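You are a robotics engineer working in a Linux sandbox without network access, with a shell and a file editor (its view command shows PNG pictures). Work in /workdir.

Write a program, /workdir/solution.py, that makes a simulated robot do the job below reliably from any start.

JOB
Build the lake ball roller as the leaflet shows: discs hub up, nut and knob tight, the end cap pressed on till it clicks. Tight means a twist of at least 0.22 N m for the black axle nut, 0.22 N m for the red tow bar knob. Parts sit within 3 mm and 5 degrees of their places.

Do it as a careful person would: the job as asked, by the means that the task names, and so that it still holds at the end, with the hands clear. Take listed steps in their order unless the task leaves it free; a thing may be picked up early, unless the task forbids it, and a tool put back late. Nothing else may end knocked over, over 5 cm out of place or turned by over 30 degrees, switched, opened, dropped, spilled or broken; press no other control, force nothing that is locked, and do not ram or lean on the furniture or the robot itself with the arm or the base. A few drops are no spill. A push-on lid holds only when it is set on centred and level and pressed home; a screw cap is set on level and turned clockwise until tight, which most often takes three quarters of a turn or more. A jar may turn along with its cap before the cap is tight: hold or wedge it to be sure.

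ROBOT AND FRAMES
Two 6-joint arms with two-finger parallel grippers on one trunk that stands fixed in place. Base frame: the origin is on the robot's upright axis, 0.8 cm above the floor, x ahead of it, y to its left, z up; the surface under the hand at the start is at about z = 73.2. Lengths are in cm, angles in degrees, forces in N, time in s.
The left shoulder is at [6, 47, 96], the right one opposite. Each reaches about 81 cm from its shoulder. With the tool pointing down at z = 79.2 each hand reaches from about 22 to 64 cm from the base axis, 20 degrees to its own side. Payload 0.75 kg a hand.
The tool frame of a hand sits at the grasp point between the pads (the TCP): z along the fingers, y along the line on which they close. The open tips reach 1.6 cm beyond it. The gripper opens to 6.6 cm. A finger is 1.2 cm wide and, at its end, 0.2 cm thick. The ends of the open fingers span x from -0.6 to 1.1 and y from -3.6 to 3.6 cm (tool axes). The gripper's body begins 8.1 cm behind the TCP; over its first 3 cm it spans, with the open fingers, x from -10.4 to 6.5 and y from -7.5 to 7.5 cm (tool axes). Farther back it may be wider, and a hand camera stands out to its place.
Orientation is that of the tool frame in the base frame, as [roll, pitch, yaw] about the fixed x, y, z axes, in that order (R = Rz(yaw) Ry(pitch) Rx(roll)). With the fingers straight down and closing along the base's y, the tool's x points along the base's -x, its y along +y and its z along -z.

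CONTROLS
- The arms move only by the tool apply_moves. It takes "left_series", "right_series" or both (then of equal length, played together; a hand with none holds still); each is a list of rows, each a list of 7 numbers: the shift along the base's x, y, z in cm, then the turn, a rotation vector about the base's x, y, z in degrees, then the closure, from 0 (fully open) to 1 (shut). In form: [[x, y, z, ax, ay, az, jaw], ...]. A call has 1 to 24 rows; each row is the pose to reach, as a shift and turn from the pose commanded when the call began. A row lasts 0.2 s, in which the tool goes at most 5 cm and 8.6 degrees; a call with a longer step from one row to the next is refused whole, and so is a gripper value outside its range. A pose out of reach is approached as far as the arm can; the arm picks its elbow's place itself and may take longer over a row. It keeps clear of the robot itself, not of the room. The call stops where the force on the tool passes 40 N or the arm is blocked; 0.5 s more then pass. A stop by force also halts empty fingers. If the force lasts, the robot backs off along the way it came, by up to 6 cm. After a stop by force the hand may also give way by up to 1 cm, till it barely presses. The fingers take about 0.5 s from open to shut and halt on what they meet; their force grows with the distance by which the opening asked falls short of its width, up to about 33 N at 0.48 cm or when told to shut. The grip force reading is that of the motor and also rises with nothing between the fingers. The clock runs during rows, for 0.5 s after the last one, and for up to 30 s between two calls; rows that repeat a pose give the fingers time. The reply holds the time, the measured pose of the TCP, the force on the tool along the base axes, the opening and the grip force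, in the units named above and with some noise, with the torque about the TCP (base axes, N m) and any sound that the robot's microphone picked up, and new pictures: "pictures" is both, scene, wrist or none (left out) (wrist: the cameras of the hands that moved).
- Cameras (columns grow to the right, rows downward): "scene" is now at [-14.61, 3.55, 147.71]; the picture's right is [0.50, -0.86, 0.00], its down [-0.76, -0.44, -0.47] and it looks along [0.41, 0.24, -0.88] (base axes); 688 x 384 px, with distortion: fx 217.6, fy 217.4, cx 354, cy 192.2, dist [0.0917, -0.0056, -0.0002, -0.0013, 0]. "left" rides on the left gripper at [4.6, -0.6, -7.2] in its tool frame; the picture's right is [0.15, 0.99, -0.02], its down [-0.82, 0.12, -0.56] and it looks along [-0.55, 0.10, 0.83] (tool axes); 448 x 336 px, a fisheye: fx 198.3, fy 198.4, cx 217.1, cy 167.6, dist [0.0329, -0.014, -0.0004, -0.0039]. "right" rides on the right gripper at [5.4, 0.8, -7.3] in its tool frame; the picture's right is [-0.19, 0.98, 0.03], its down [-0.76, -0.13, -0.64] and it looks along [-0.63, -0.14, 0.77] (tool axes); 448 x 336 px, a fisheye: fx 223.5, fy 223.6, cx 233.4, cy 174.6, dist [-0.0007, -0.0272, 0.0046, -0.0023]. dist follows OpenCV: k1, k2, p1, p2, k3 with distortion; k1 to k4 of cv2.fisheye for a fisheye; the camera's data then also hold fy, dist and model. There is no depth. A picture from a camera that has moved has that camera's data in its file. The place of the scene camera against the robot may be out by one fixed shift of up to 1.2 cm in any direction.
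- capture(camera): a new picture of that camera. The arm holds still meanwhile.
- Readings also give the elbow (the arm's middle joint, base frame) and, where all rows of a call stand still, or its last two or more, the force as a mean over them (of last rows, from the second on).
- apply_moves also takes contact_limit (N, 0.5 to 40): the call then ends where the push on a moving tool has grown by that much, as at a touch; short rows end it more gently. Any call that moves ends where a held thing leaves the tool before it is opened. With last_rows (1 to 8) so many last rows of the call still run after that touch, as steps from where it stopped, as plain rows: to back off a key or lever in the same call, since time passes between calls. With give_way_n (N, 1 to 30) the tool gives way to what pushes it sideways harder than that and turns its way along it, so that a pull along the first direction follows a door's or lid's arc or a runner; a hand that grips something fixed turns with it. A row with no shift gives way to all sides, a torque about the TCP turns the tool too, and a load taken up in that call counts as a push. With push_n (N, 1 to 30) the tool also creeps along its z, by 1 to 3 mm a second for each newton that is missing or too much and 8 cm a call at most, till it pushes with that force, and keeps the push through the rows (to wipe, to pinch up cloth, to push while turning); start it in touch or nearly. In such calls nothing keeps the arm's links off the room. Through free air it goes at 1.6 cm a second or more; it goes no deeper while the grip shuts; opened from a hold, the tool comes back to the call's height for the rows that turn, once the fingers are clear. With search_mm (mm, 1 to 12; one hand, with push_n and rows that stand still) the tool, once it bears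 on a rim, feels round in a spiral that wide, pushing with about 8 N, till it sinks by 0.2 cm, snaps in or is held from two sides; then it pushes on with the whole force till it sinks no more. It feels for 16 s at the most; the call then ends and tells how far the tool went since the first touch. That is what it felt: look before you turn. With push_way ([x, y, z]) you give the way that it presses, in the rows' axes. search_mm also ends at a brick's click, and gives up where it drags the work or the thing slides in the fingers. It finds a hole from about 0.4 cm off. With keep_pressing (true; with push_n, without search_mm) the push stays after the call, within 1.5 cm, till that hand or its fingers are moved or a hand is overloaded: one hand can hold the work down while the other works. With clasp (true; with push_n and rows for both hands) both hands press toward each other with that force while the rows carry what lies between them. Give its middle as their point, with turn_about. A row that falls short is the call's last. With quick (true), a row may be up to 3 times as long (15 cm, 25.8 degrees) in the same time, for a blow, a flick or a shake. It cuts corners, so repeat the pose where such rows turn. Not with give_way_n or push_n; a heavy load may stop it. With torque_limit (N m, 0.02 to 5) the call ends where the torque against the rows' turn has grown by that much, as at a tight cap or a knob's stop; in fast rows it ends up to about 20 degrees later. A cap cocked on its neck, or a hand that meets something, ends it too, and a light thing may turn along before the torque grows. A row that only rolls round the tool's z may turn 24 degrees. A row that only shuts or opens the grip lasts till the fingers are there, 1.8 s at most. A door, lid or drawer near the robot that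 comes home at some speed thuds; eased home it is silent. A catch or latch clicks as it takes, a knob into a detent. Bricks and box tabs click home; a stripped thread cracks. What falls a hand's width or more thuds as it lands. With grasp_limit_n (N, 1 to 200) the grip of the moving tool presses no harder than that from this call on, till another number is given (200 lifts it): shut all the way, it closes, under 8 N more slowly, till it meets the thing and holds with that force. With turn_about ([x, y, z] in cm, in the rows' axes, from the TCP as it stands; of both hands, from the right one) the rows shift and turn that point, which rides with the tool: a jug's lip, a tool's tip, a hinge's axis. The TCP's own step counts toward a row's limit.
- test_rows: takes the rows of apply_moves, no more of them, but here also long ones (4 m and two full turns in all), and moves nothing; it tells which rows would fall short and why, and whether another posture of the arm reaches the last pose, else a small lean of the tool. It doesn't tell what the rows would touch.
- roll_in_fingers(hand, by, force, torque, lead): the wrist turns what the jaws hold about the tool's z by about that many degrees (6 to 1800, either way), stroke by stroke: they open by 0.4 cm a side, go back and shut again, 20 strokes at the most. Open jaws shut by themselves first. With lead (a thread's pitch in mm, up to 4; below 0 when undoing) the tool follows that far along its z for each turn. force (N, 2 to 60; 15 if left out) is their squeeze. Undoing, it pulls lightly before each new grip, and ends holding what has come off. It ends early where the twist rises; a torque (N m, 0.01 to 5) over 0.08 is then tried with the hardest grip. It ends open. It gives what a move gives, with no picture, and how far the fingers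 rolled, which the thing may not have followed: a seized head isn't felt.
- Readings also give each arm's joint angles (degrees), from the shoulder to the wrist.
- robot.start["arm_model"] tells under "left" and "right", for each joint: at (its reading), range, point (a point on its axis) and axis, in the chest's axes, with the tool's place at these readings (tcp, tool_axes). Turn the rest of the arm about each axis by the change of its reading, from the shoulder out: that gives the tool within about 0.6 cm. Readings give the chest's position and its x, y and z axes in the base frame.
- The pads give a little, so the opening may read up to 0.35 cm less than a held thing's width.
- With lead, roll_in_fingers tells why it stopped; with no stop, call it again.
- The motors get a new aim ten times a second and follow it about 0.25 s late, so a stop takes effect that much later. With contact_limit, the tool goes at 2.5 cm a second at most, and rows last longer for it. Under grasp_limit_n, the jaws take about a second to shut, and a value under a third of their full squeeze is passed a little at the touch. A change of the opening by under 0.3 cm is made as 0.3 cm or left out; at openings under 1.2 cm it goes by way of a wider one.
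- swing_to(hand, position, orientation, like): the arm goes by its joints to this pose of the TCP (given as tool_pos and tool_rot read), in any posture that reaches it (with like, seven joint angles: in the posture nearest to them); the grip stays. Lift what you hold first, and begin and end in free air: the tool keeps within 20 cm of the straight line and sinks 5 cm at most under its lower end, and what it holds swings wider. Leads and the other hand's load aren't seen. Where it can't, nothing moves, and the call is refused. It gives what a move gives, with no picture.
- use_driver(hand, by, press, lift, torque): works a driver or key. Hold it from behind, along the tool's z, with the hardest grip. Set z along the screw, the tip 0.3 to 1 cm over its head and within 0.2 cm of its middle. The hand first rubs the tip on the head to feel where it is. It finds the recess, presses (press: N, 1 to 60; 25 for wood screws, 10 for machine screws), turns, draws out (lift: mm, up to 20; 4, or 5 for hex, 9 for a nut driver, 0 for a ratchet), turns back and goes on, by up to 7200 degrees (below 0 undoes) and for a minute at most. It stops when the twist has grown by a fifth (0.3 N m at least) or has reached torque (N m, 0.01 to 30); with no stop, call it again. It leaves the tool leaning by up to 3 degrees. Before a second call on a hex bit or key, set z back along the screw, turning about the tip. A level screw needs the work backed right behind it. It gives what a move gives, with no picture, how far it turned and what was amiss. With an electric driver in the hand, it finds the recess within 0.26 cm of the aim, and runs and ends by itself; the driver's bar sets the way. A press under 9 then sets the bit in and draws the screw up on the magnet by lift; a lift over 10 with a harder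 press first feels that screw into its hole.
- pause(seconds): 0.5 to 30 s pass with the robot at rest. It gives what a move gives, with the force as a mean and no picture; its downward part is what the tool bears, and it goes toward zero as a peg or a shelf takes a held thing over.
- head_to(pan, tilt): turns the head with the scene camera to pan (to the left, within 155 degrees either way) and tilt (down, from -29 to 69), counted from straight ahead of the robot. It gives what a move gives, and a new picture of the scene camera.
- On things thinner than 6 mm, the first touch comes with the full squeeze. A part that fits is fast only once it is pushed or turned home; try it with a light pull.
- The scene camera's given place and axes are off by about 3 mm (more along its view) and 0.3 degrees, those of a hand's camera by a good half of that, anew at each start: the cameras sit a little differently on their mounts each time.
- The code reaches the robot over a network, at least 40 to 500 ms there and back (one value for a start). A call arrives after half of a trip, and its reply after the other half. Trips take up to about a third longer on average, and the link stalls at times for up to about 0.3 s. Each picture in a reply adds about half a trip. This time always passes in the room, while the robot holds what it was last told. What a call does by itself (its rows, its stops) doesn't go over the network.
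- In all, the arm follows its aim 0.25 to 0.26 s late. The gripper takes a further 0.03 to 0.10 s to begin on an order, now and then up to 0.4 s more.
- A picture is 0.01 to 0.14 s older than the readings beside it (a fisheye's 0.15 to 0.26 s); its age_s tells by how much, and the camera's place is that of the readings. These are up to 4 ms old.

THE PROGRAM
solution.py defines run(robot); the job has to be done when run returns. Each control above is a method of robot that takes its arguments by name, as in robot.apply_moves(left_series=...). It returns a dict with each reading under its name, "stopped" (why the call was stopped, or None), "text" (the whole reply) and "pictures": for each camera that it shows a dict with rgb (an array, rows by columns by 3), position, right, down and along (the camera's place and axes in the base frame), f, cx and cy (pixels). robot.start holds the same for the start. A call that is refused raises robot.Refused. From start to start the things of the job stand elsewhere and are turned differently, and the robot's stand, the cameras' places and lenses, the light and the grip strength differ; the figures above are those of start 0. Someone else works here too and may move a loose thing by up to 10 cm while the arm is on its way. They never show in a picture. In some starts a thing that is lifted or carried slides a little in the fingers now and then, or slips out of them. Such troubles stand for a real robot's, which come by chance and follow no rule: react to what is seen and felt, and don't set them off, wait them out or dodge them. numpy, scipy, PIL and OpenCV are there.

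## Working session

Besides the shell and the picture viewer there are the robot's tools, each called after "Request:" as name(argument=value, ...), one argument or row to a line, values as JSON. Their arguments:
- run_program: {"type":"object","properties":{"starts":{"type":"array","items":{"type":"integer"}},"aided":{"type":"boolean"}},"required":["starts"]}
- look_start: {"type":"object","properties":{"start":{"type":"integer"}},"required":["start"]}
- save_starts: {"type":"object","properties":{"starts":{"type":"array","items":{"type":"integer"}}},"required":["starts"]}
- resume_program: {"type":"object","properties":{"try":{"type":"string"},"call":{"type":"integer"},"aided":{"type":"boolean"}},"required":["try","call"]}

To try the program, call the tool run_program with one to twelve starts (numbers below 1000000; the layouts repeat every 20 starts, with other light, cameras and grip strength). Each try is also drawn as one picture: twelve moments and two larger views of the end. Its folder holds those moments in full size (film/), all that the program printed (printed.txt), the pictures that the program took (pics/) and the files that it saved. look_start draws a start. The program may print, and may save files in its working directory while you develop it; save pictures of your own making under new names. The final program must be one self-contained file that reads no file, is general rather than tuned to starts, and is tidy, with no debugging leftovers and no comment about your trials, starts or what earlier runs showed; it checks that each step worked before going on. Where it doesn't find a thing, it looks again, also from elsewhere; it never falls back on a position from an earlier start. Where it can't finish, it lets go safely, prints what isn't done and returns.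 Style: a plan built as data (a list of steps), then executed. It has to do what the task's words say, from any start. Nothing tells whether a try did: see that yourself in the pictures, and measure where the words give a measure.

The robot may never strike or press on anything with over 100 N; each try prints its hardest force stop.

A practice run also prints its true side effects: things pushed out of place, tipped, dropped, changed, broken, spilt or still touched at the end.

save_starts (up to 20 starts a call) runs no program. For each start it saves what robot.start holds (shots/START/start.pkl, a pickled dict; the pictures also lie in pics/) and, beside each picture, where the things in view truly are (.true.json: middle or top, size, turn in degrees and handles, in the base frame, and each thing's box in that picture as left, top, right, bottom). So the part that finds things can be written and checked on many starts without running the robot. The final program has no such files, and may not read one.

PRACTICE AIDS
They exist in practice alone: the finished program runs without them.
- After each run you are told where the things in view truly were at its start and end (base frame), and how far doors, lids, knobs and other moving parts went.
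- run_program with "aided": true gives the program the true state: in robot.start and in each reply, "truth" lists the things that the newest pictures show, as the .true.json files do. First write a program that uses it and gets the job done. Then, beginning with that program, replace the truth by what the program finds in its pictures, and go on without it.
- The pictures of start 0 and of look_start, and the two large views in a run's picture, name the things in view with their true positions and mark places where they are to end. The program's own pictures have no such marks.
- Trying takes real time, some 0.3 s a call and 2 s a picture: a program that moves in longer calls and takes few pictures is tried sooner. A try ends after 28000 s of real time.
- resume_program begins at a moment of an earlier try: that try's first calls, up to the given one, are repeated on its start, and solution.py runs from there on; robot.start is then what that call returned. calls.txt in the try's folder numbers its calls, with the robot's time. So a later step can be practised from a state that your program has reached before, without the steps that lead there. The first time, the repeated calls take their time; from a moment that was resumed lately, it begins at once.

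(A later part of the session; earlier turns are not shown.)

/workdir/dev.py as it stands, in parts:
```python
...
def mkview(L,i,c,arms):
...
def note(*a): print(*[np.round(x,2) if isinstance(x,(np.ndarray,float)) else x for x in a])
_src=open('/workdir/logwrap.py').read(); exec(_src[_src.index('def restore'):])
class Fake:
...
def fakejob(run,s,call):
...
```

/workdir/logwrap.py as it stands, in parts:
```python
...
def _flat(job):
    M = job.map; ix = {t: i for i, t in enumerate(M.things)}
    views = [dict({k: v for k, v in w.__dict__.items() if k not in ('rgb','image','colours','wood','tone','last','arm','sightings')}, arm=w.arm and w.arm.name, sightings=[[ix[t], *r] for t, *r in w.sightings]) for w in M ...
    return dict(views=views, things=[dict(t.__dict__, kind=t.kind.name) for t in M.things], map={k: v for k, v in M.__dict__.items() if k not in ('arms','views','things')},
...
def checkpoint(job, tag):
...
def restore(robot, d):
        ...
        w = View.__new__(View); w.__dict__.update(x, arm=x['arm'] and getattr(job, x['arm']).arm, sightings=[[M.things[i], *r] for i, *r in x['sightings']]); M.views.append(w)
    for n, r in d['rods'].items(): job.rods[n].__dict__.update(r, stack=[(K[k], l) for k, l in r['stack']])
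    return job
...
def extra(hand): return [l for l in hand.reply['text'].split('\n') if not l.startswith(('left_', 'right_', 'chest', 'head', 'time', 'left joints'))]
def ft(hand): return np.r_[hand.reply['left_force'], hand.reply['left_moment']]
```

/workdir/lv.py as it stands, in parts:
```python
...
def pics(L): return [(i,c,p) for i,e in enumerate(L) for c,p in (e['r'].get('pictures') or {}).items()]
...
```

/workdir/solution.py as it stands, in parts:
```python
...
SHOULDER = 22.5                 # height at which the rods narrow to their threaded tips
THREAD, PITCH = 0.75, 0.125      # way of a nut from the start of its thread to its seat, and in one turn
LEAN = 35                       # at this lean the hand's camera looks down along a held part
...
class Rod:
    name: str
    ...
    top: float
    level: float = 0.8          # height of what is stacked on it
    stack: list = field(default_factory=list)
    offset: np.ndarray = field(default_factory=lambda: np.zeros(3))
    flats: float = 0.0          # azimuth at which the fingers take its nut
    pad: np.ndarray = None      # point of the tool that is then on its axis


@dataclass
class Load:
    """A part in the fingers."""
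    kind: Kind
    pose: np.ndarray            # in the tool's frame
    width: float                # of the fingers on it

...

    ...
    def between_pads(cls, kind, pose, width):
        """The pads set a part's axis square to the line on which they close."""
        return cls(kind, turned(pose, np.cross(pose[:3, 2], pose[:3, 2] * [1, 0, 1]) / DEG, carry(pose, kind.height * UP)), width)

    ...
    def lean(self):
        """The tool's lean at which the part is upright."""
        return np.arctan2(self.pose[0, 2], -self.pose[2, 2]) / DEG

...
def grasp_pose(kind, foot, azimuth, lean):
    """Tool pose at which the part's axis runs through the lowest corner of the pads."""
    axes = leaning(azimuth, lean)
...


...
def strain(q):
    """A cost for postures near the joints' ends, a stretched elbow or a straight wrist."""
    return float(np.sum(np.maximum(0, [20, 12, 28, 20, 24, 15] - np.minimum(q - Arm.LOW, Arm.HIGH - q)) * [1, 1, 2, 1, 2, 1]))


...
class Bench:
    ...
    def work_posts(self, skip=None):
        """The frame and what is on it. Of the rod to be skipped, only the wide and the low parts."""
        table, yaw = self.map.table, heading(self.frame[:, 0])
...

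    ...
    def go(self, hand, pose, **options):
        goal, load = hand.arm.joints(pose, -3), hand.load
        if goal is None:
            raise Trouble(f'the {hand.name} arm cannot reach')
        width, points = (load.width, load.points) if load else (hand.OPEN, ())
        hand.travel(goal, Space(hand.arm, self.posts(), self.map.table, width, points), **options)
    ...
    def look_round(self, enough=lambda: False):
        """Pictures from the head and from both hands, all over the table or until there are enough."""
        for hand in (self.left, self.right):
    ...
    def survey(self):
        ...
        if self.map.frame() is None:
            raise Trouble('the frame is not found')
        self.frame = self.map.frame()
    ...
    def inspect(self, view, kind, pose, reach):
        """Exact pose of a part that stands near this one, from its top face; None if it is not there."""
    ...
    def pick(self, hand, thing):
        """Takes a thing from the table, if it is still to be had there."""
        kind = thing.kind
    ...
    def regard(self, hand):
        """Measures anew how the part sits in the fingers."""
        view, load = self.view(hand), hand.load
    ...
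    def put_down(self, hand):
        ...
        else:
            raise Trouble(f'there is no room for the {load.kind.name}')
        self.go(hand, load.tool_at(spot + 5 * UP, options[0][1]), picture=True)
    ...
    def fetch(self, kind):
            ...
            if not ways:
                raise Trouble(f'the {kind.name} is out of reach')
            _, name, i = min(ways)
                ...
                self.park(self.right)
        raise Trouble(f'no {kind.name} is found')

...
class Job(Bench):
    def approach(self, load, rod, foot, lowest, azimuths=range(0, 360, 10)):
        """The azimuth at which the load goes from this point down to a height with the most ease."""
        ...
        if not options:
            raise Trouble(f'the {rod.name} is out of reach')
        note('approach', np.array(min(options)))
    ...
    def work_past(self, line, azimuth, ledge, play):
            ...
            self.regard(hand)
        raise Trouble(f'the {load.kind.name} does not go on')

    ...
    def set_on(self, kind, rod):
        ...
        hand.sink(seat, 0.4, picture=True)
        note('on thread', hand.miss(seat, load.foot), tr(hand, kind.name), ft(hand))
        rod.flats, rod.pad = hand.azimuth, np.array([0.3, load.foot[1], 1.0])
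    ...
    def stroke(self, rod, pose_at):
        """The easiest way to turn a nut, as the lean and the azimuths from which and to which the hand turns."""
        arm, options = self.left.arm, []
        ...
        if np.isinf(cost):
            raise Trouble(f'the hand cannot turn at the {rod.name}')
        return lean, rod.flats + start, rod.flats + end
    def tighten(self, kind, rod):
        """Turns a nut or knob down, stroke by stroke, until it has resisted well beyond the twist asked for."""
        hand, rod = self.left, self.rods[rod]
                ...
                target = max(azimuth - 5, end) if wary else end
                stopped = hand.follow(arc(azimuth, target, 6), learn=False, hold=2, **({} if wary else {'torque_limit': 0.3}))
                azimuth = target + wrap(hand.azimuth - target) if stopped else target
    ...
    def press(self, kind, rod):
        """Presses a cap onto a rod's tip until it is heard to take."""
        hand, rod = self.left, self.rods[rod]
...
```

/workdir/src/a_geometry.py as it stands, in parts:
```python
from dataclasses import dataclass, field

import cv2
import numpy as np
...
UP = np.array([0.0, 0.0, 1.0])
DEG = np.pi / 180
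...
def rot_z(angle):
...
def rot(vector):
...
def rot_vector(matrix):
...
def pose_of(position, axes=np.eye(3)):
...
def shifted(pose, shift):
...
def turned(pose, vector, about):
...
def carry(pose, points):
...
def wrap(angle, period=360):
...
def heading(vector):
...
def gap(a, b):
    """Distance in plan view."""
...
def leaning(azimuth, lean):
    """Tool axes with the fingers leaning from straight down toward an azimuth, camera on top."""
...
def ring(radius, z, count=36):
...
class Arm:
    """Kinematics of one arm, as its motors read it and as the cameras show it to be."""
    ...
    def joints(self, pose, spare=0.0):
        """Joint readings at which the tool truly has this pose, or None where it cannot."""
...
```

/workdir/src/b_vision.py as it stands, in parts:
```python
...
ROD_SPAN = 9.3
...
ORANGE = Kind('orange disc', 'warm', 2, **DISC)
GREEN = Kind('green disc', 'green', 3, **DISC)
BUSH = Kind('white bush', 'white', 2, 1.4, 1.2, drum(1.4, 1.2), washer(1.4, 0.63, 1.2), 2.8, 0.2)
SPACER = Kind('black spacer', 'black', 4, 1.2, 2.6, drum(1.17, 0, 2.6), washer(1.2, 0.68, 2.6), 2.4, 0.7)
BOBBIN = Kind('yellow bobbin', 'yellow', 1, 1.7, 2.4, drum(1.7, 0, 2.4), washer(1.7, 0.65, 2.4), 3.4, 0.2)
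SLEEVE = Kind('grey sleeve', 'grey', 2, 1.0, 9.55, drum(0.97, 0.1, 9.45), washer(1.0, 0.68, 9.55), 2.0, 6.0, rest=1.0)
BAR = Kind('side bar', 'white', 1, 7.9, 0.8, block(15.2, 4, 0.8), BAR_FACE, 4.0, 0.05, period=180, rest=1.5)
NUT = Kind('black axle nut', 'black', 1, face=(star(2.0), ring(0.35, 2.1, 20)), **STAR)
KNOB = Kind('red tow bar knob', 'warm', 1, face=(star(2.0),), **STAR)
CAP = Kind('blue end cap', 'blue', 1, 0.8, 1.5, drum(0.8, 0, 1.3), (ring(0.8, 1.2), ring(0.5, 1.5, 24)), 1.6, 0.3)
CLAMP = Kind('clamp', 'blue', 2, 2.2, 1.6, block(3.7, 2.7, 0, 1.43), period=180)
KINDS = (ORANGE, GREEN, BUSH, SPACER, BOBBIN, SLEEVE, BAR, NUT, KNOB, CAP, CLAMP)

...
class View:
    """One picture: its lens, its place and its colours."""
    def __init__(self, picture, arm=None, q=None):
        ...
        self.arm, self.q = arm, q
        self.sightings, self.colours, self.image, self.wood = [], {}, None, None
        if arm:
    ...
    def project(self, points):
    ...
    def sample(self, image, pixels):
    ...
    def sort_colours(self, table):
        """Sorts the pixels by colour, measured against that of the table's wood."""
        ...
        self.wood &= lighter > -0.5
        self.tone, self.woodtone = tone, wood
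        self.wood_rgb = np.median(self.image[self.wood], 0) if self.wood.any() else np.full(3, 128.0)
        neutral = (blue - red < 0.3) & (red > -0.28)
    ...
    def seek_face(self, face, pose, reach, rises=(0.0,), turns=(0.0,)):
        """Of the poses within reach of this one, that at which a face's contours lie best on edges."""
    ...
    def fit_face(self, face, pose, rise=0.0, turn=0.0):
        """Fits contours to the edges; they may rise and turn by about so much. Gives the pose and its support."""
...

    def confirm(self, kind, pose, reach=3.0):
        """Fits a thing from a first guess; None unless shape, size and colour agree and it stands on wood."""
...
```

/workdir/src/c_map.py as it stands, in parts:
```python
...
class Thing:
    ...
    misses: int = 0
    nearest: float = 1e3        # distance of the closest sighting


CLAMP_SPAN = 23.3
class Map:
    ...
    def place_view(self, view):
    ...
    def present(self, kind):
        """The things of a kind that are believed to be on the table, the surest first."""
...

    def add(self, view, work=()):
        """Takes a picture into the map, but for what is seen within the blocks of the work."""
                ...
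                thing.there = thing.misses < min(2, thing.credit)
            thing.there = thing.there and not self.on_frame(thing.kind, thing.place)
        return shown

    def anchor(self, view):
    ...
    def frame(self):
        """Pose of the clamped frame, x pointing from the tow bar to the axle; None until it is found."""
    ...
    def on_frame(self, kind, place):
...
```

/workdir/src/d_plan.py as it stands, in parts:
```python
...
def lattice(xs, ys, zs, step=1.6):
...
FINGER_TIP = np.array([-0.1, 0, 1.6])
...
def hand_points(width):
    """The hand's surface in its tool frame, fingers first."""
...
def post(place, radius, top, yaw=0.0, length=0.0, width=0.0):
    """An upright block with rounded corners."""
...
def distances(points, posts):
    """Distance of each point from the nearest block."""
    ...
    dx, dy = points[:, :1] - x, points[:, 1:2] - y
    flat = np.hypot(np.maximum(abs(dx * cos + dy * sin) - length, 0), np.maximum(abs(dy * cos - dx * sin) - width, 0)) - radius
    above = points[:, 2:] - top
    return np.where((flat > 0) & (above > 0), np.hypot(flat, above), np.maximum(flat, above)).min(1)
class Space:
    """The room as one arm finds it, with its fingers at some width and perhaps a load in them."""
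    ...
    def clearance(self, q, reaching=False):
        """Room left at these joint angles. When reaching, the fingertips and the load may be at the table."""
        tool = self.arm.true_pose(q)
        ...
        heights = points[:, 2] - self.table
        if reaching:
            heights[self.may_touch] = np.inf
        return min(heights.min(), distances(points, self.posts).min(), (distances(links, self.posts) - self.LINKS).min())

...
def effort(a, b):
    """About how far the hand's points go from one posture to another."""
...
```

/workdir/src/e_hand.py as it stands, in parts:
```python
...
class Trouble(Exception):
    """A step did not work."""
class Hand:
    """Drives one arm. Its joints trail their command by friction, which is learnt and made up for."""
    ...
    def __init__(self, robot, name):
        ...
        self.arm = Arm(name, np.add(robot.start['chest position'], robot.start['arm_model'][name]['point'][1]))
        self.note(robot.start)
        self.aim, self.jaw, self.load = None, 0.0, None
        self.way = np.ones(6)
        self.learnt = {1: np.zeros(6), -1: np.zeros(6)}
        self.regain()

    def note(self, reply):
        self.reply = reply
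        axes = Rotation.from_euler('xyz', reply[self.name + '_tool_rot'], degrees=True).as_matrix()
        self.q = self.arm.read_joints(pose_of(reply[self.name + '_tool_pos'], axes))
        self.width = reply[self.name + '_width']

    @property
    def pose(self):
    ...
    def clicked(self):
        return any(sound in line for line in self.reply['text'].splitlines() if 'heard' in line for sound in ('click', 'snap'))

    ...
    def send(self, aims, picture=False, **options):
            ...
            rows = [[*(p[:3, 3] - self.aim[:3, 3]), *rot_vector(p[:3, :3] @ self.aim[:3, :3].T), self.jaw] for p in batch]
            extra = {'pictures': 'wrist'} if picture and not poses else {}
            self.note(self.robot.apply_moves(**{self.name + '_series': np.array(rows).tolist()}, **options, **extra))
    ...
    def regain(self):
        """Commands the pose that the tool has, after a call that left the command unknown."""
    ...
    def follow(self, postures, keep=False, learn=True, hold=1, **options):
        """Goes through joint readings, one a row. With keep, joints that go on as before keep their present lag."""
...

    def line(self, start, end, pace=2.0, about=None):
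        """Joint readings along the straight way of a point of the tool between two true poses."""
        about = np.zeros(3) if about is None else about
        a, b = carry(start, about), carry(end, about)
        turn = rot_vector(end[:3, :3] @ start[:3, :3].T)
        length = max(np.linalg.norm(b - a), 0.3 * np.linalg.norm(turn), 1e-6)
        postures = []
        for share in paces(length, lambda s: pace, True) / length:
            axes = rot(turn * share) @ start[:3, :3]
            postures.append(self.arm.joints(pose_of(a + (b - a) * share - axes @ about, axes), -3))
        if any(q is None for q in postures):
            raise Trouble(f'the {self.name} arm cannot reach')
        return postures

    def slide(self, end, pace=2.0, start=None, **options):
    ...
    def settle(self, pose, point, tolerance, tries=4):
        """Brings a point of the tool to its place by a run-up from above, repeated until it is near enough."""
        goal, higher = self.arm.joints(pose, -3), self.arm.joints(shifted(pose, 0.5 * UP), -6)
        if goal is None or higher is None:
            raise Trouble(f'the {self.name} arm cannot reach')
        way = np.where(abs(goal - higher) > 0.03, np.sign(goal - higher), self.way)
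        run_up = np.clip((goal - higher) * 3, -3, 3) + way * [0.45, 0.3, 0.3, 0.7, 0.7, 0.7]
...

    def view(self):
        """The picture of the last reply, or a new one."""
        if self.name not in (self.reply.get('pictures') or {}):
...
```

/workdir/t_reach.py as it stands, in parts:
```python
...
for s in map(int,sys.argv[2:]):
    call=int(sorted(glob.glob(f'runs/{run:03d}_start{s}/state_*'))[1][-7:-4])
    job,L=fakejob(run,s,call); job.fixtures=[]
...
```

View /workdir/view/a.png

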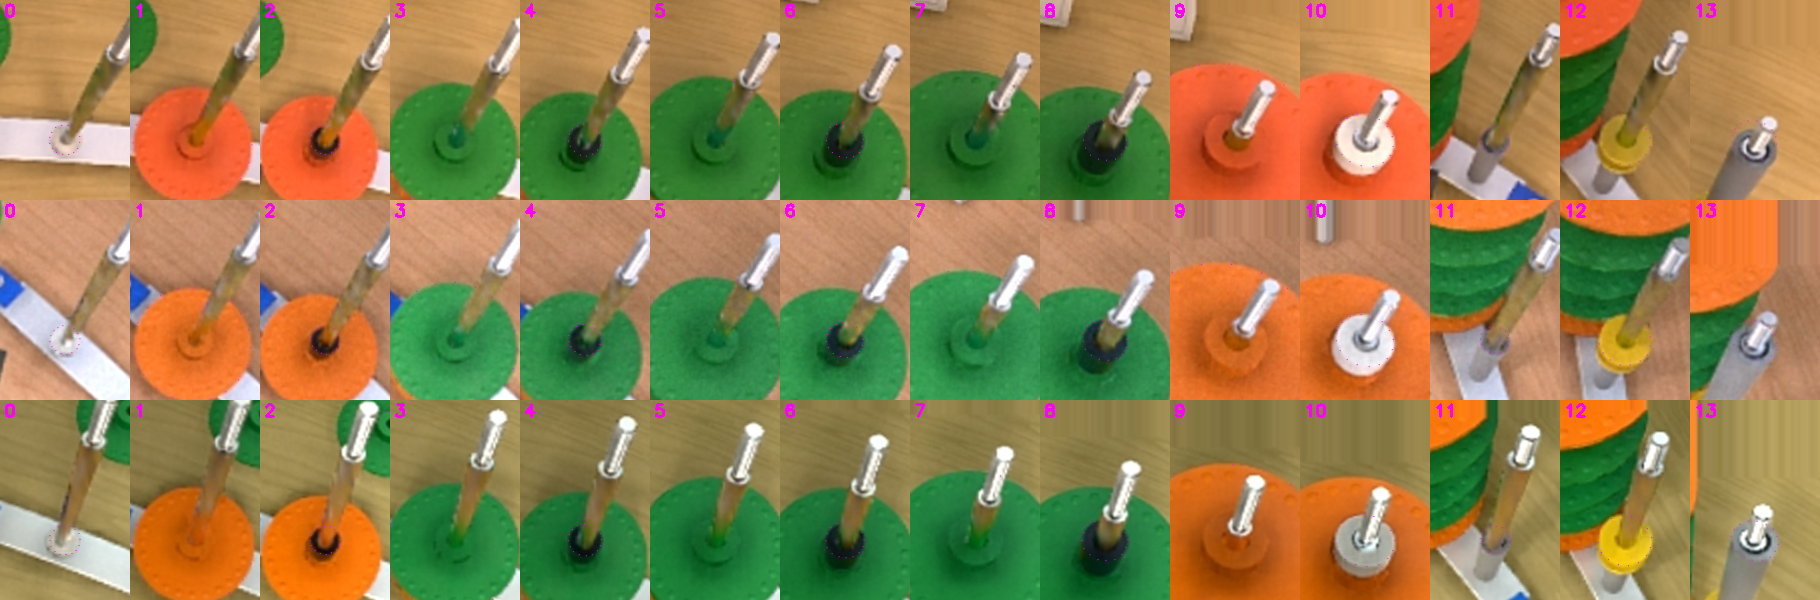

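```bash
cd /workdir && cp -r src src_v1 && grep -h ' turn ' runs/020_start4[79]/notes.txt | awk '$7>=1' | cut -c1-40 && python3 - <<'E'
p='src/b_vision.py'; s=open(p).read()
s=s.replace("        self.tone, self.woodtone = tone, wood\n","        self.dark = logs.max(2) < wood[2] - 0.6\n")
s=s.replace("self.sightings, self.colours, self.image, self.wood = [], {}, None, None","self.sightings, self.colours = [], {}\n        self.image = self.wood = self.wood_rgb = self.dark = None")
s=s.replace('''    def confirm(self, kind''','''    def inspect(self, kind, pose, reach):
        """Exact pose of a part that stands near this one, from its top face; None if it is not there."""
        turns = {60: range(-20, 31, 10), 180: range(-24, 25, 3)}.get(kind.period, (0,))
        pose, support = self.fit_face(kind.face, self.seek_face(kind.face, pose, reach, turns=turns), 0.1, 10 * bool(kind.period))
        note('inspect', kind.name, pose[:3, 3], support)
        return pose if support > 0.58 else None

    def shows(self, kind, pose):
        """Whether a part's upper rim shows near this pose, with the part's colour inside it."""
        rim = kind.body[kind.body[:, 2] == kind.body[:, 2].max()]
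        pose, support = self.fit_face([rim], self.seek_face([rim], pose, 0.5), 0.05)
        within = self.project(carry(pose, rim * [0.8, 0.8, 1]))
        masks = [self.dark] if kind.colour == 'black' else self.colours[kind.colour]
        share = max(self.sample(mask, within).mean() for mask in masks)
        note('shows', kind.name, support, float(share))
        return share > 0.5 and support > (0.68 if kind.radius > 5 else 0.35)

    def confirm(self, kind''')
open(p,'w').write(s)

p='src/c_map.py'; s=open(p).read()
s=s.replace("""            thing.there = thing.there and not self.on_frame(thing.kind, thing.place)
        return shown
""","""            thing.there = thing.there and not self.on_frame(thing.kind, thing.place) and not self.doubles(thing)
        return shown

    def doubles(self, thing):
        \"\"\"Whether a surer thing stands in the same place.\"\"\"
        return any(t.there and t.credit > thing.credit and gap(t.place, thing.place) < 1.3 for t in self.things)
""")
open(p,'w').write(s)

p='src/d_plan.py'; s=open(p).read()
s=s.replace("""    flat = np.hypot(np.maximum(abs(dx * cos + dy * sin) - length, 0), np.maximum(abs(dy * cos - dx * sin) - width, 0)) - radius
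""","""    along, across = abs(dx * cos + dy * sin) - length, abs(dy * cos - dx * sin) - width
    flat = np.where((along > 0) & (across > 0), np.hypot(along, across), np.maximum(along, across)) - radius
""")
s=s.replace("""        if reaching:
            heights[self.may_touch] = np.inf
""","""        if reaching:
            heights = np.delete(heights, self.may_touch) * 3
""")
s=s.replace("When reaching, the fingertips and the load may be at the table.","When reaching, the fingertips may be at the table and the hand near it.")
open(p,'w').write(s)

p='src/e_hand.py'; s=open(p).read()
s=s.replace("""        self.note(robot.start)
        self.aim, self.jaw, self.load = None, 0.0, None
""","""        self.aim, self.jaw, self.load, self.heard = None, 0.0, None, ''
        self.way_out = None     # pose to go straight back to from a tight place
        self.read(robot.start)
""")
s=s.replace("self.note(","self.read(").replace("""    def note(self, reply):
        self.reply = reply
""","""    def read(self, reply):
        self.reply = reply
        self.heard += str(reply.get('heard') or '')
""")
s=s.replace("""        return any(sound in line for line in self.reply['text'].splitlines() if 'heard' in line for sound in ('click', 'snap'))""","""        return 'click' in self.heard or 'snap' in self.heard""")
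s=s.replace("""                else:
                    self.regain()
                return stopped
        return None
""","""                else:
                    self.regain()
            if self.load and self.width < self.load.kind.span - 0.9:
                kind, self.load = self.load.kind, None
                raise Trouble(f'the {kind.name} slipped out of the fingers')
            if stopped:
                return stopped
        return None
""")
s=s.replace("axes @ about, axes), -3))","axes @ about, axes), -8))")
s=s.replace('''    def view(self):
''','''    def withdraw(self, **options):
        way_out, self.way_out = self.way_out, None
        if way_out is not None:
            self.slide(way_out, **options)

    def view(self):
''')
open(p,'w').write(s)
E
cat > src/f_bench.py <<'E'

# ---------------------------------------------------------------------------------------------
# The bench: looking round, picking up and putting down
# ---------------------------------------------------------------------------------------------

SHOULDER = 22.5                 # height at which the rods narrow to their threaded tips
THREAD, PITCH = 0.75, 0.125     # way of a nut from the start of its thread to its seat, and in one turn
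LEAN = 35                       # at this lean the hand's camera looks down along a held part
DETOUR = 130                    # cost of a grasp that only serves to put the part elsewhere
LEANS = {35: 0, 40: 25, 28: 35, 43.5: 50, 20: 80, 10: 140, 0: 145, -15: 155, -30: 165, -40: 175, -50: 190}
PARKED = {'left': pose_of([18, 62, 112], leaning(220, 0)), 'right': pose_of([20, -52, 112], leaning(180, 0))}
OUTLOOKS = {                    # x, y, azimuth and lean of the survey's pictures
    'right': [(42, -26, 180, 0), (36, -8, 100, 25), (42, -30, 0, 30), (38, -18, -50, 20)],
    'left': [(42, 58, 180, 0), (42, 14, 180, 0), (34, 2, -100, 20), (42, 28, -55, 30), (44, 50, -30, 30),
             (40, 64, 60, 30), (42, 36, 30, 30), (38, 14, 0, 25)],
}
ROBOT = [post((-10, 0), 0, 83.8, 0, 56.4, 140), post((-10, 0), 0, 92, 0, 48, 130)]


@dataclass(eq=False)
class Rod:
    name: str
    along: float                # its place on the frame
    top: float
    level: float = 0.8          # height of what is stacked on it
    stack: list = field(default_factory=list)
    offset: np.ndarray = field(default_factory=lambda: np.zeros(3))
    sighted: bool = False
    flats: float = 0.0          # azimuth at which the fingers take its nut
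    pad: np.ndarray = None      # point of the tool that is then on its axis


@dataclass
class Load:
    """A part in the fingers."""
    kind: Kind
    pose: np.ndarray            # in the tool's frame
    width: float                # of the fingers on it

    @classmethod
    def usual(cls, kind):
        return cls(kind, np.linalg.inv(grasp_pose(kind, np.zeros(3), 0, LEAN)), kind.span)

    @classmethod
    def between_pads(cls, kind, pose, width):
        """The pads set a part's axis square to the line on which they close."""
        return cls(kind, turned(pose, np.cross(pose[:3, 2], pose[:3, 2] * [1, 0, 1]) / DEG, carry(pose, kind.height * UP)), width)

    @property
    def foot(self):
        return self.pose[:3, 3]

    @property
    def lean(self):
        """The tool's lean at which the part is upright."""
        return np.arctan2(self.pose[0, 2], -self.pose[2, 2]) / DEG

    @property
    def points(self):
        body = self.kind.body
        outline = lattice((-7.6, 7.6), (-2, 2), (0, 0.8)) if self.kind is BAR else body[::1 + len(body) // 40]
        return carry(self.pose, outline)

    def tool_at(self, foot, azimuth):
        axes = leaning(azimuth, self.lean)
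        return pose_of(foot - axes @ self.foot, axes)


@dataclass
class Grasp:
    cost: float = np.inf
    hand: Hand = None
    thing: Thing = None
    azimuth: float = 0.0
    lean: float = 0.0
    room: float = 0.0

    def __lt__(self, other):
        return self.cost < other.cost

    @property
    def skew(self):
        """Angle between the fingers and the flat sides of the part."""
        period = self.thing.kind.period
        return wrap(self.azimuth - self.thing.yaw, period) if period else 0.0

    @property
    def final(self):
        """Whether the part can be fitted as it is then held."""
        return self.hand.name == 'left' and self.lean >= 20 and abs(self.skew) < 1


def grasp_pose(kind, foot, azimuth, lean):
    """Tool pose at which the part's axis runs through the lowest corner of the pads."""
    axes, side = leaning(azimuth, lean), np.sign(lean)
    forward = side * np.interp(abs(lean), [0, 25], [-0.55, 0.15])
    return pose_of(foot + kind.grip * UP + forward * rot_z(azimuth)[:, 0] - axes @ [0.45 - 0.55 * side, 0, 1.6], axes)


def opening(kind, room=1.0):
    return min(Hand.OPEN, kind.span + 1.2 + min(room, 1.0) + (kind is BAR))


def strain(q):
    """A cost for postures near the joints' ends, a stretched elbow or a straight wrist."""
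    return float(np.sum(np.maximum(0, [20, 12, 28, 20, 24, 15] - np.minimum(q - Arm.LOW, Arm.HIGH - q)) * [1, 1, 2, 1, 2, 1]))


def cramp(room):
    """A cost for having little room."""
    return 60 / min(room, 3) ** 2 if room > 0.15 else np.inf


def blocks(kind, place, foot, yaw):
    if kind is BAR:
        return [post(place, 0, foot + kind.height, yaw, 15.2, 4)]
    if kind in (ORANGE, GREEN):
        return [post(place, kind.radius, foot + 0.4), post(place, kind.span / 2, foot + kind.height)]
    return [post(place, kind.radius, foot + kind.height)]


class Bench:
    def __init__(self, robot):
        self.robot = robot
        self.left, self.right = Hand(robot, 'left'), Hand(robot, 'right')
        self.map = Map([self.left.arm, self.right.arm])
        self.rods = {'axle': Rod('axle', 2.88, 26.6), 'tow bar': Rod('tow bar', 2.88 - ROD_SPAN, 24.8)}
        self.frame, self.walls, self.stands, self.ground = None, [], [], None

    def on_rod(self, rod, height):
        return carry(self.frame, [rod.along, 0, 0]) * (1 - UP) + (self.map.table + height) * UP + rod.offset

    def seat(self, rod, kind, height):
        """Pose of a part on a rod; the side bar goes on both."""
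        axle, tow = (self.on_rod(each, height) for each in self.rods.values())
        if kind is BAR:
            return pose_of((axle + tow) / 2, rot_z(heading(axle - tow)))
        return pose_of(self.on_rod(rod, height), rot_z(rod.flats))

    def wanted(self, kind):
        """How many parts of a kind are neither fitted nor in a hand."""
        used = [part for rod in self.rods.values() for part, _ in rod.stack]
        used += [hand.load.kind for hand in (self.left, self.right) if hand.load]
        return max(kind.count - used.count(kind), 0)

    def loose(self, *kinds):
        return [thing for kind in kinds or PARTS for thing in self.map.present(kind)[:self.wanted(kind)]]

    def work_posts(self, skip=None):
        """The frame and what is on it. Of the rod to be skipped, only the wide and the low parts."""
        table, yaw = self.map.table, heading(self.frame[:, 0])
        posts = [post(self.frame[:, 3], 0, table + 1.6, yaw, 27, 3)]
        for rod in self.rods.values():
            if rod is not skip:
                posts.append(post(self.on_rod(rod, 0), 0.5, table + rod.top))
            for kind, level in rod.stack:
                if rod is not skip or level < rod.level - 3 or kind.radius > 5:
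                    posts += blocks(kind, self.seat(rod, kind, 0)[:, 3], table + level, yaw)
        return posts

    def roller_posts(self):
        """The room that the finished roller takes."""
        axle, tow = (self.on_rod(rod, 0) for rod in self.rods.values())
        table = self.map.table
        return [post(axle, ORANGE.radius, table + 20), post((axle + tow) / 2, 0, table + 25, heading(axle - tow), 15.2, 4)]

    def posts(self, skip=None):
        if self.frame is None:
            return ROBOT + [post((60, 20), 0, self.map.table + 28, 0, 44, 110)]
        posts, loose = ROBOT + self.walls + self.work_posts(skip), self.loose()
        for thing in self.map.things:
            if thing.there and thing is not skip and (thing in loose or thing.credit > 0.8 and thing.kind is not CLAMP):
                posts += blocks(thing.kind, thing.place, self.map.table + thing.rest, thing.yaw)
        return posts

    def go(self, hand, pose, **options):
        goal, load = hand.arm.joints(pose, -3), hand.load
        if goal is None:
            raise Trouble(f'the {hand.name} arm cannot reach')
        width, points = (load.width, load.points) if load else (hand.OPEN, ())
        hand.travel(goal, Space(hand.arm, self.posts() + self.stands, self.map.table, width, points), **options)

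    def park(self, hand):
        if np.linalg.norm(hand.pose[:3, 3] - PARKED[hand.name][:3, 3]) > 4:
            self.go(hand, PARKED[hand.name])

    def take_in(self, view):
        self.map.add(view, [] if self.frame is None else self.work_posts()[1:])
        return view

    def look(self, hand, pose):
        self.go(hand, pose, hold=2, picture=True)
        return self.take_in(hand.view())

    def view(self, hand):
        view = hand.view()
        view.sort_colours(self.map.table)
        return view

    def look_round(self, enough=lambda: False):
        """Pictures from the head and from both hands, all over the table or until there are enough."""
        for hand in (self.left, self.right):
            hand.jaw = 0
            self.park(hand)
        scene = self.take_in(View(self.robot.head_to(pan=18, tilt=52)['pictures']['scene']))
        for hand in (self.right, self.left):
            for x, y, azimuth, lean in OUTLOOKS[hand.name]:
                if not enough():
                    self.look(hand, pose_of([x, y, 110], leaning(azimuth, lean)))
            self.park(self.right)
        return scene

    def survey(self):
        """Finds the frame, the parts and what else is in the way. The table reaches at least as far as the parts."""
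        scene = self.look_round()
        if self.map.frame() is None:
            raise Trouble('the frame is not found')
        self.frame = self.map.frame()
        self.walls, self.stands = self.find_walls(scene), self.guess_stands()
        sure = [thing for thing in self.loose(*KINDS) if thing.credit > 1]
        feet = [ring(1.5 if t.kind is BAR else t.kind.radius, 0)[:, :2] + t.place for t in sure]
        self.ground = cv2.convexHull(np.vstack(feet).astype('f4'))

    def find_walls(self, scene):
        """The leaflet and the walls: wide, light areas that hide the table's wood behind the frame and the parts."""
        xs, ys = np.arange(self.frame[0, 3] + 9, 110), self.frame[1, 3] + np.arange(-16, 104)
        spots = np.stack(np.meshgrid(xs, ys, [self.map.table]), -1)[:, :, 0]
        hidden = scene.sample(~scene.wood & ~scene.colours['black'][-1], scene.project(spots)) > 0.5
        for thing in self.loose():
            hidden &= np.linalg.norm(spots[..., :2] - thing.place, axis=2) > thing.kind.radius + 1
        hidden = cv2.morphologyEx(hidden.astype('u1'), cv2.MORPH_CLOSE, np.ones((3, 3)))
        hidden = cv2.morphologyEx(hidden, cv2.MORPH_OPEN, np.ones((15, 15)))
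        return [post((xs[band.any(0).argmax()] + 20, y + 3.5), 0, self.map.table + 29, 0, 40, 8)
                for y, band in zip(ys[::8], np.split(hidden, len(ys) // 8)) if band.any()]

    def guess_stands(self):
        """Where the wooden stands under the side bar and the sleeves may be."""
        sleeves, table = [t.place for t in self.loose(SLEEVE)], self.map.table
        posts = [post(t.place, 2, table + BAR.rest, t.yaw, 7, 6) for t in self.loose(BAR)]
        if sleeves:
            posts.append(post(np.mean(sleeves, 0), 2, table + 3.2, heading(self.frame[:, 0]), 9, 4))
        return posts

    def grasps(self, hand, thing, posts, leans=LEANS):
        """Ways for a hand to take a thing, the best first."""
        kind, foot = thing.kind, self.map.pose(thing)[:3, 3]
        space = Space(hand.arm, posts, self.map.table, opening(kind, 0.3))
        stands = [[*p[:-1], 1e3] for p in self.stands if not thing.rest]
        options = [Grasp()]
        for lean in leans:
            least = LEANS.get(lean, 0) if hand is self.left else DETOUR + 0.4 * LEANS.get(lean, 0)
            for azimuth in thing.yaw + np.arange(0, 360, 6) if least + 20 < min(options).cost else ():
                grasp, tool = Grasp(least, hand, thing, azimuth, lean), grasp_pose(kind, foot, azimuth, lean)
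                low = hand.arm.joints(tool) if abs(grasp.skew) < 25 else None
                high = None if low is None else hand.arm.joints(shifted(tool, 6 * UP))
                if high is None:
                    continue
                if abs(grasp.skew) > 1:
                    grasp.cost = max(least, DETOUR) + 20 + 2 * abs(grasp.skew)
                if stands:
                    grasp.cost += 25 * max(0, 1 - distances(carry(tool, space.points[:24]), stands).min())
                grasp.cost += max(strain(low), strain(high)) + 0.2 * effort(high, hand.q)
                grasp.cost += 150 * sum(abs(wrap(azimuth - tried)) < 25 for tried in thing.missed)
                if grasp.cost < min(options).cost + 30:
                    grasp.room = min(space.clearance(q, True) for q in (low, (low + high) / 2, high))
                    grasp.cost += cramp(grasp.room)
                    options.append(grasp)
        return sorted(options)

    def best_grasp(self, thing, posts):
        best = self.grasps(self.left, thing, posts)[0]
        return best if best.cost < DETOUR else min(best, self.grasps(self.right, thing, posts)[0])

    def pick(self, grasp):
        """Takes a thing from the table, if it is still to be had there."""
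        hand, thing, kind = grasp.hand, grasp.thing, grasp.thing.kind
        skew, width = grasp.skew, opening(kind, grasp.room)
        note('pick', hand.name, kind.name, thing.place, np.array([grasp.cost, grasp.azimuth, grasp.lean, grasp.room, skew]))
        hand.jaw = 1 - width / hand.OPEN
        planned = self.map.pose(thing)
        view = self.look(hand, shifted(grasp_pose(kind, planned[:3, 3], grasp.azimuth, grasp.lean), 6 * UP))
        seen = view.inspect(kind, self.map.pose(thing), 1.3) if thing.there else None
        if seen is None:
            thing.there = False
            return
        twist = wrap(heading(seen[:, 0]) + skew - grasp.azimuth, kind.period) if kind.period else 0
        if abs(twist) > 10 or gap(seen[:, 3], planned[:, 3]) > 0.8:
            self.map.move(thing, seen)
            return
        foot = np.r_[seen[:2, 3], self.map.table + thing.rest]
        tool = grasp_pose(kind, foot, grasp.azimuth + twist, grasp.lean)
        hand.way_out = shifted(tool, 6 * UP)
        thing.missed.append(grasp.azimuth)
        hand.slide(tool)
        miss = hand.miss(tool, FINGER_TIP)
        note('down', miss)
        if np.linalg.norm(miss) < 0.8:
            if np.hypot(*miss[:2]) > 0.25 or abs(miss[2]) > 0.2:
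                hand.settle(tool, FINGER_TIP, 0.15, 3)
            hand.grip(0, picture=grasp.lean >= 0)
            note('grip', hand.width)
        taken = pose_of(foot, seen[:3, :3])
        if grasp.lean >= 0:
            taken = self.view(hand).inspect(kind, taken, 0.9)
        if taken is None or not -0.6 < hand.width - kind.span < 0.3 + 0.05 * abs(skew):
            hand.grip(width)
            hand.withdraw(hold=2, picture=True)
            thing.there = self.take_in(hand.view()).inspect(kind, seen, 0.9) is not None
            return
        thing.there = False
        hand.load = Load.between_pads(kind, np.linalg.inv(hand.pose) @ taken, hand.width)
        hand.withdraw()

    def regard(self, hand):
        """Measures anew how the part sits in the fingers."""
        view, load = self.view(hand), hand.load
        face = load.kind.face
        pose = view.seek_face(face, hand.pose @ load.pose, 0.6, rises=(0, -0.5))
        pose, support = view.fit_face(face, pose, 0.5, 3 * bool(load.kind.period))
        pose = np.linalg.inv(hand.pose) @ pose
        note('regard', (np.linalg.inv(load.pose) @ pose)[:3, 3], support, hand.width - load.width)
        if load.kind is SLEEVE:
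            ahead = np.cross([0, 1, 0], load.pose[:3, 2])
            shift, lever = (pose - load.pose)[:3, 3] @ ahead, SLEEVE.height - SLEEVE.grip - 0.6
            pose = turned(pose, [0, np.arctan(shift / lever) / DEG * (abs(shift) > 0.06), 0], carry(pose, SLEEVE.height * UP))
        if support > 0.45:
            load.pose = pose
        return view

    def free_spot(self, hand):
        """How to set the load down on a clear place from which the left hand can always take it."""
        load, options = hand.load, [Grasp()]
        posts, later = self.posts(), self.posts() + self.roller_posts()
        spots = np.array([[x, y, self.map.table] for x in np.arange(24, 66, 1.5) for y in np.arange(-22, 80, 1.5)
                          if cv2.pointPolygonTest(self.ground, (x, y), True) > min(load.kind.radius, 2.5) + 0.5])
        room = distances(spots, [[*p[:-1], 1e3] for p in later + self.stands]) - load.kind.radius
        reach = np.array([np.hypot(*(spots - each.arm.shoulder)[:, :2].T) for each in (self.left, hand)])
        shelter = np.minimum(distances(spots, self.roller_posts() + ROBOT), 12)
        rank = np.maximum(reach.max(0), 58) - np.minimum(reach.min(0), 30) - 3 * np.minimum(room, 5) - shelter
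        rank[room < 1.2] = np.inf
        while len(options) < 25 and np.isfinite(rank.min()) and min(options).cost > 150 + DETOUR * (hand is self.right):
            spot = spots[rank.argmin()]
            rank[np.linalg.norm(spots - spot, axis=1) < 2.5] = np.inf
            grasp = self.grasps(hand, Thing(load.kind, spot[:2], heading(spot - self.left.arm.shoulder) + 30, 0), posts, [load.lean])[0]
            if grasp.cost < np.inf:
                grasp.thing.yaw = heading((load.tool_at(spot, grasp.azimuth) @ load.pose)[:, 0])
                again = self.grasps(self.left, grasp.thing, later, list(LEANS)[:4])[0]
                grasp.cost += again.cost if again.cost < np.inf and again.final else np.inf
            options.append(grasp)
        if min(options).cost == np.inf:
            raise Trouble(f'there is no room for the {load.kind.name}')
        return min(options)

    def put_down(self, hand):
        load, grasp = hand.load, self.free_spot(hand)
        spot = self.map.pose(grasp.thing)[:3, 3]
        self.go(hand, load.tool_at(spot + 5 * UP, grasp.azimuth), picture=load.lean > 0)
        if load.lean > 0:
            self.regard(hand)
        hand.way_out = load.tool_at(spot + 6 * UP, grasp.azimuth)
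        hand.slide(load.tool_at(spot - 0.1 * UP, grasp.azimuth), 1.5, learn=False)
        placed = hand.pose @ load.pose
        note('put', spot, placed[:3, 3], np.array([grasp.cost, grasp.azimuth, grasp.room]))
        hand.release(opening(load.kind, grasp.room))
        self.map.move(grasp.thing, placed)
        hand.withdraw()

    def choose(self, things):
        """The best grasp of one of these things or, where there is none, of the neighbour that may be in the way."""
        best = min(self.best_grasp(thing, self.posts(thing)) for thing in things)
        if best.cost > 600:
            fixed = ROBOT + self.walls + self.work_posts()
            free = min(self.best_grasp(thing, fixed) for thing in things)
            if free.cost > best.cost - 200 or free.cost == np.inf:
                return best
            tool = grasp_pose(free.thing.kind, self.map.pose(free.thing)[:3, 3], free.azimuth, free.lean)
            points = carry(tool, hand_points(opening(free.thing.kind)))
            neighbour = min((t for t in self.loose() if t is not free.thing), default=free.thing,
                            key=lambda t: distances(points, blocks(t.kind, t.place, self.map.table + t.rest, t.yaw)).min())
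            return min(best, self.best_grasp(neighbour, self.posts(neighbour)))
        return best

    def shift(self, grasp):
        """Moves a thing to a better place."""
        if grasp.hand is self.right:
            self.park(self.left)
        self.pick(grasp)
        if grasp.hand.load:
            self.put_down(grasp.hand)
        self.park(self.right)

    def make_room(self):
        """Moves parts away from where the growing roller would bar the way to them."""
        fixed = ROBOT + self.walls + self.work_posts()

        def hemmed(thing):
            later = self.best_grasp(thing, fixed + self.roller_posts()).cost
            return later > DETOUR and later > self.best_grasp(thing, fixed).cost + 60

        known = {}
        for _ in range(12):
            known.update({thing: hemmed(thing) for thing in self.loose() if thing not in known})
            things = [thing for thing in self.loose() if known[thing]]
            grasp = self.choose(things) if things else Grasp()
            if grasp.cost == np.inf:
                return
            self.shift(grasp)

    def fetch(self, kind):
        """Gets a part of this kind into the left hand."""
        for _ in range(8):
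            if not self.loose(kind):
                self.look_round(lambda: self.loose(kind))
            if not self.loose(kind):
                raise Trouble(f'no {kind.name} is found')
            grasp = self.choose(self.loose(kind))
            if grasp.cost == np.inf:
                raise Trouble(f'the {kind.name} is out of reach')
            if grasp.final and grasp.thing.kind is kind:
                self.pick(grasp)
            else:
                self.shift(grasp)
            if self.left.load:
                return self.left.load
        raise Trouble(f'the {kind.name} cannot be picked up')

E
cat > src/f_job.py <<'E'

# ---------------------------------------------------------------------------------------------
# Fitting the parts
# ---------------------------------------------------------------------------------------------

SEARCH = np.vstack([np.zeros((2, 3)), ring(1.2, 0, 6)[[0, 2, 4, 1, 3, 5]], ring(2.3, 0, 9)])


class Job(Bench):
    TRIES = 4

    def __init__(self, robot):
        super().__init__(robot)
        self.placed = False     # whether the part of the present step has been let go on its rod
        self.done = 0

    def approach(self, load, rod, depths):
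        """The azimuth at which the load goes down a rod with the most ease, and down to which of these heights."""
        hand, options = self.left, []
        space = Space(hand.arm, self.posts(rod), self.map.table, opening(load.kind))
        seat = self.seat(rod, load.kind, 0)
        for azimuth in heading(seat[:, 0]) + np.arange(0, 360, 180 if load.kind is BAR else 10):
            cost = 0.2 * abs(wrap(azimuth - heading(seat[:3, 3] - hand.arm.shoulder) - 30))
            worst = 0
            for height in (rod.top + 5, rod.top + 1, *depths):
                q = hand.arm.joints(load.tool_at(seat[:3, 3] + height * UP, azimuth), 3)
                if q is None:
                    break
                worst = max(worst, strain(q) + cramp(max(space.clearance(q), 0.2)))
                if height < rod.top:
                    options.append((cost + worst + 12 * height, azimuth, height))
        if not options:
            raise Trouble(f'the {rod.name} is out of reach')
        note('approach', np.array(min(options)) - [12 * depths[-1], 0, 0])
        return min(options)[1:]

    def sight_tip(self, view, rod, reach):
        """Corrects the place of a rod by a picture of its tip, or of the nut on it."""
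        guess, face = pose_of(self.on_rod(rod, rod.top)), (ring(0.3, 0),)
        pose, support = view.fit_face(face, view.seek_face(face, guess, reach), 0.02)
        note('tip', rod.name, pose[:3, 3] - guess[:3, 3], support)
        if rod.stack and rod.stack[-1][0] in (NUT, KNOB):
            pose, support = view.inspect(rod.stack[-1][0], self.seat(rod, *rod.stack[-1]), reach), 1
        if pose is not None and support > 0.65:
            rod.offset = rod.offset + (pose[:3, 3] - guess[:3, 3]) * (1 - UP)
            rod.sighted = True

    def bring(self, kind, rod, depths):
        """Fetches a part and holds it just over a rod's tip. Returns the azimuth and the height to go down to."""
        hand, rods = self.left, self.rods.values() if kind is BAR else [rod]

        def over(rise):
            return self.seat(rod, kind, rod.top + rise)[:3, 3]

        if not rod.sighted or rod.level > SHOULDER - 1:
            usual, hand.jaw = Load.usual(kind), 0
            self.go(hand, usual.tool_at(over(2.2 - kind.grip), self.approach(usual, rod, depths)[0]), hold=2, picture=True)
            view = self.view(hand)
            for each in rods:
                self.sight_tip(view, each, 0.5)
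        load = self.fetch(kind)
        azimuth, lowest = self.approach(load, rod, depths)
        self.go(hand, load.tool_at(over(2.5), azimuth), picture=True)
        self.regard(hand)
        if kind is BAR:
            held = load.tool_at(over(0), azimuth) @ load.pose
            azimuth += wrap(heading(self.seat(rod, kind, 0)[:, 0]) - heading(held[:, 0]), 180)
        hand.slide(load.tool_at(over(0.5), azimuth), 0.8)
        hand.way_out = load.tool_at(over(2.5), azimuth)
        return azimuth, lowest

    def holding_at(self, rod, height, azimuth, aside=0):
        load = self.left.load
        return load.tool_at(self.seat(rod, load.kind, height)[:3, 3] + aside, azimuth)

    def work_past(self, rod, azimuth, ledge, play):
        """Brings the load past a ledge on which it may catch, feeling round for the way."""
        hand, load = self.left, self.left.load
        for attempt, aside in enumerate(SEARCH * play):
            above, below = (self.holding_at(rod, ledge + rise, azimuth, aside) for rise in (0.35, -0.6))
            if attempt or np.hypot(*hand.miss(above, load.foot)[:2]) > 0.5 * play:
                hand.settle(above, load.foot, 0.45 * play)
            hand.sink(below, 0.4)
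            miss = hand.miss(below, load.foot)
            note('past', ledge, attempt, miss, np.array(hand.reply['left_force']))
            if miss[2] < 0.32:
                return
            hand.slide(above, 0.5, learn=False, picture=True)
            self.regard(hand)
        raise Trouble(f'the {load.kind.name} does not go on')

    def let_go(self, rod, level):
        """Leaves the load on the rod and takes the hand up and off."""
        hand, kind = self.left, self.left.load.kind
        hand.way_out = shifted(hand.way_out, -(0.5 + kind.grip) * UP)
        hand.release(opening(kind))
        rod.stack.append((kind, level))
        self.placed = True
        hand.withdraw(hold=2, picture=True)
        if kind not in (BAR, CAP):
            self.sight_tip(self.view(hand), rod, 0.4)

    def check(self, rod):
        """Looks from the side whether the topmost part sits where it belongs; if it lies on the table, it is fitted anew."""
        hand, (kind, level) = self.left, rod.stack[-1]
        seat, tip = self.seat(rod, kind, level), self.on_rod(rod, 31.5)
        for azimuth in heading(tip - hand.arm.shoulder) + np.array([30, 75, -30]):
            poses = [pose_of(tip - 9.5 * rot_z(azimuth)[:, 0], leaning(azimuth, lean)) for lean in (25, 35, 10)]
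            for pose in [pose for pose in poses if hand.arm.joints(pose) is not None][:1]:
                hand.jaw = 0
                self.go(hand, pose, hold=2, picture=True)
                view = self.view(hand)
                if view.shows(kind, seat) if level < SHOULDER else view.inspect(kind, seat, 0.6) is not None:
                    return
        self.look_round()
        if sum(thing.credit > 1.5 for thing in self.map.present(kind)) > self.wanted(kind):
            rod.stack.pop()
            self.placed = False
        raise Trouble(f'the {kind.name} is not seen in its place')

    def thread(self, kind, rod):
        """Guides a part over a rod's tip and shoulder, as far down as the hand can go, and lets it slide home."""
        hand = self.left
        if not self.placed:
            depths = np.maximum(rod.top - kind.grip - np.array([4.5, 5.5, 6.5, 7.5]), rod.level)
            azimuth, lowest = self.bring(kind, rod, np.minimum(depths, max(SHOULDER - 1.5, rod.level)))
            self.work_past(rod, azimuth, rod.top, 0.3)
            hand.sink(self.holding_at(rod, SHOULDER + 0.5, azimuth), 0.6, picture=True)
            view = self.regard(hand)
            if SHOULDER + 0.5 + kind.height < rod.top:
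                self.sight_tip(view, rod, 0.3)
            self.work_past(rod, azimuth, SHOULDER, 0.14)
            hand.sink(self.holding_at(rod, lowest, azimuth), 1.0)
            self.let_go(rod, rod.level)
        self.check(rod)

    def bridge(self, kind, rod):
        """Lays the side bar over both rods."""
        if not self.placed:
            azimuth, _ = self.bring(kind, rod, [SHOULDER])
            for each in self.rods.values():
                self.work_past(rod, azimuth, each.top, 0.13)
            self.left.sink(self.holding_at(rod, SHOULDER - 0.1, azimuth), 0.6)
            self.let_go(rod, SHOULDER)
        self.check(rod)

    def screw_on(self, kind, rod):
        """Sets a nut or knob level on its thread and turns it tight."""
        hand, start = self.left, BAR_TOP + THREAD
        if not self.placed:
            azimuth, _ = self.bring(kind, rod, [start])
            self.work_past(rod, azimuth, rod.top, 0.1)
            seat = self.holding_at(rod, start - 0.3, azimuth)
            hand.sink(seat, 0.4)
            note('on thread', hand.miss(seat, hand.load.foot), ft(hand))
            rod.flats, rod.pad, rod.turns = hand.azimuth, np.array([0.3, hand.load.foot[1], 1.0]), 0.0
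            self.let_go(rod, start)
        self.check(rod)
        self.tighten(rod)
        self.check(rod)

    def stroke(self, rod, pose_at):
        """The easiest way to turn a nut, as the lean and the azimuths from which and to which the hand turns."""
        arm, options = self.left.arm, []
        space = Space(arm, self.posts(rod), self.map.table, 4.8)
        for lean in (-8, -15, -22, -29, -36, -43):
            costs = []
            for azimuth in rod.flats + np.arange(0, 360, 20):
                postures = [arm.joints(shifted(pose_at(azimuth, lean), rise * UP)) for rise in (0, 4)]
                if any(q is None for q in postures) or abs(postures[0][5]) > 150:
                    costs.append(np.inf)
                else:
                    q = postures[0]
                    costs.append(strain(q) + 2 * max(0, 72 - q[2]) + 10 / np.clip(space.clearance(q), 0.01, 1))
            options += [(np.roll(costs, -first)[:1 + sweep // 20].max() - lean + 6000 / sweep, lean, 20 * first + sweep, 20 * first)
                        for first in range(0, 18, 3) for sweep in (60, 120, 180)]
        cost, lean, start, end = min(options)
        note('stroke', np.array(min(options)))
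        if np.isinf(cost):
            raise Trouble(f'the hand cannot turn at the {rod.name}')
        return lean, rod.flats + start, rod.flats + end

    def tighten(self, rod):
        """Turns a nut or knob down, stroke by stroke, until it has resisted well beyond the twist asked for."""
        hand, kind, firm = self.left, rod.stack[-1][0], 0

        def pose_at(azimuth, lean):
            return pose_of(self.on_rod(rod, rod.stack[-1][1] + 1.5), leaning(azimuth, lean)) @ pose_of(-rod.pad)

        def turn(a, b, step, **options):
            azimuths = np.linspace(a, b, 2 + int(abs(a - b) / step))[1:]
            return hand.follow([hand.posture(pose_at(azimuth, lean)) for azimuth in azimuths], **options)

        lean, start, end = self.stroke(rod, pose_at)
        hand.jaw = 1 - 4.8 / hand.OPEN
        self.go(hand, shifted(pose_at(start, lean), 4 * UP))
        hand.way_out = hand.pose
        hand.slide(pose_at(start, lean), 1.0)
        while firm < 4:
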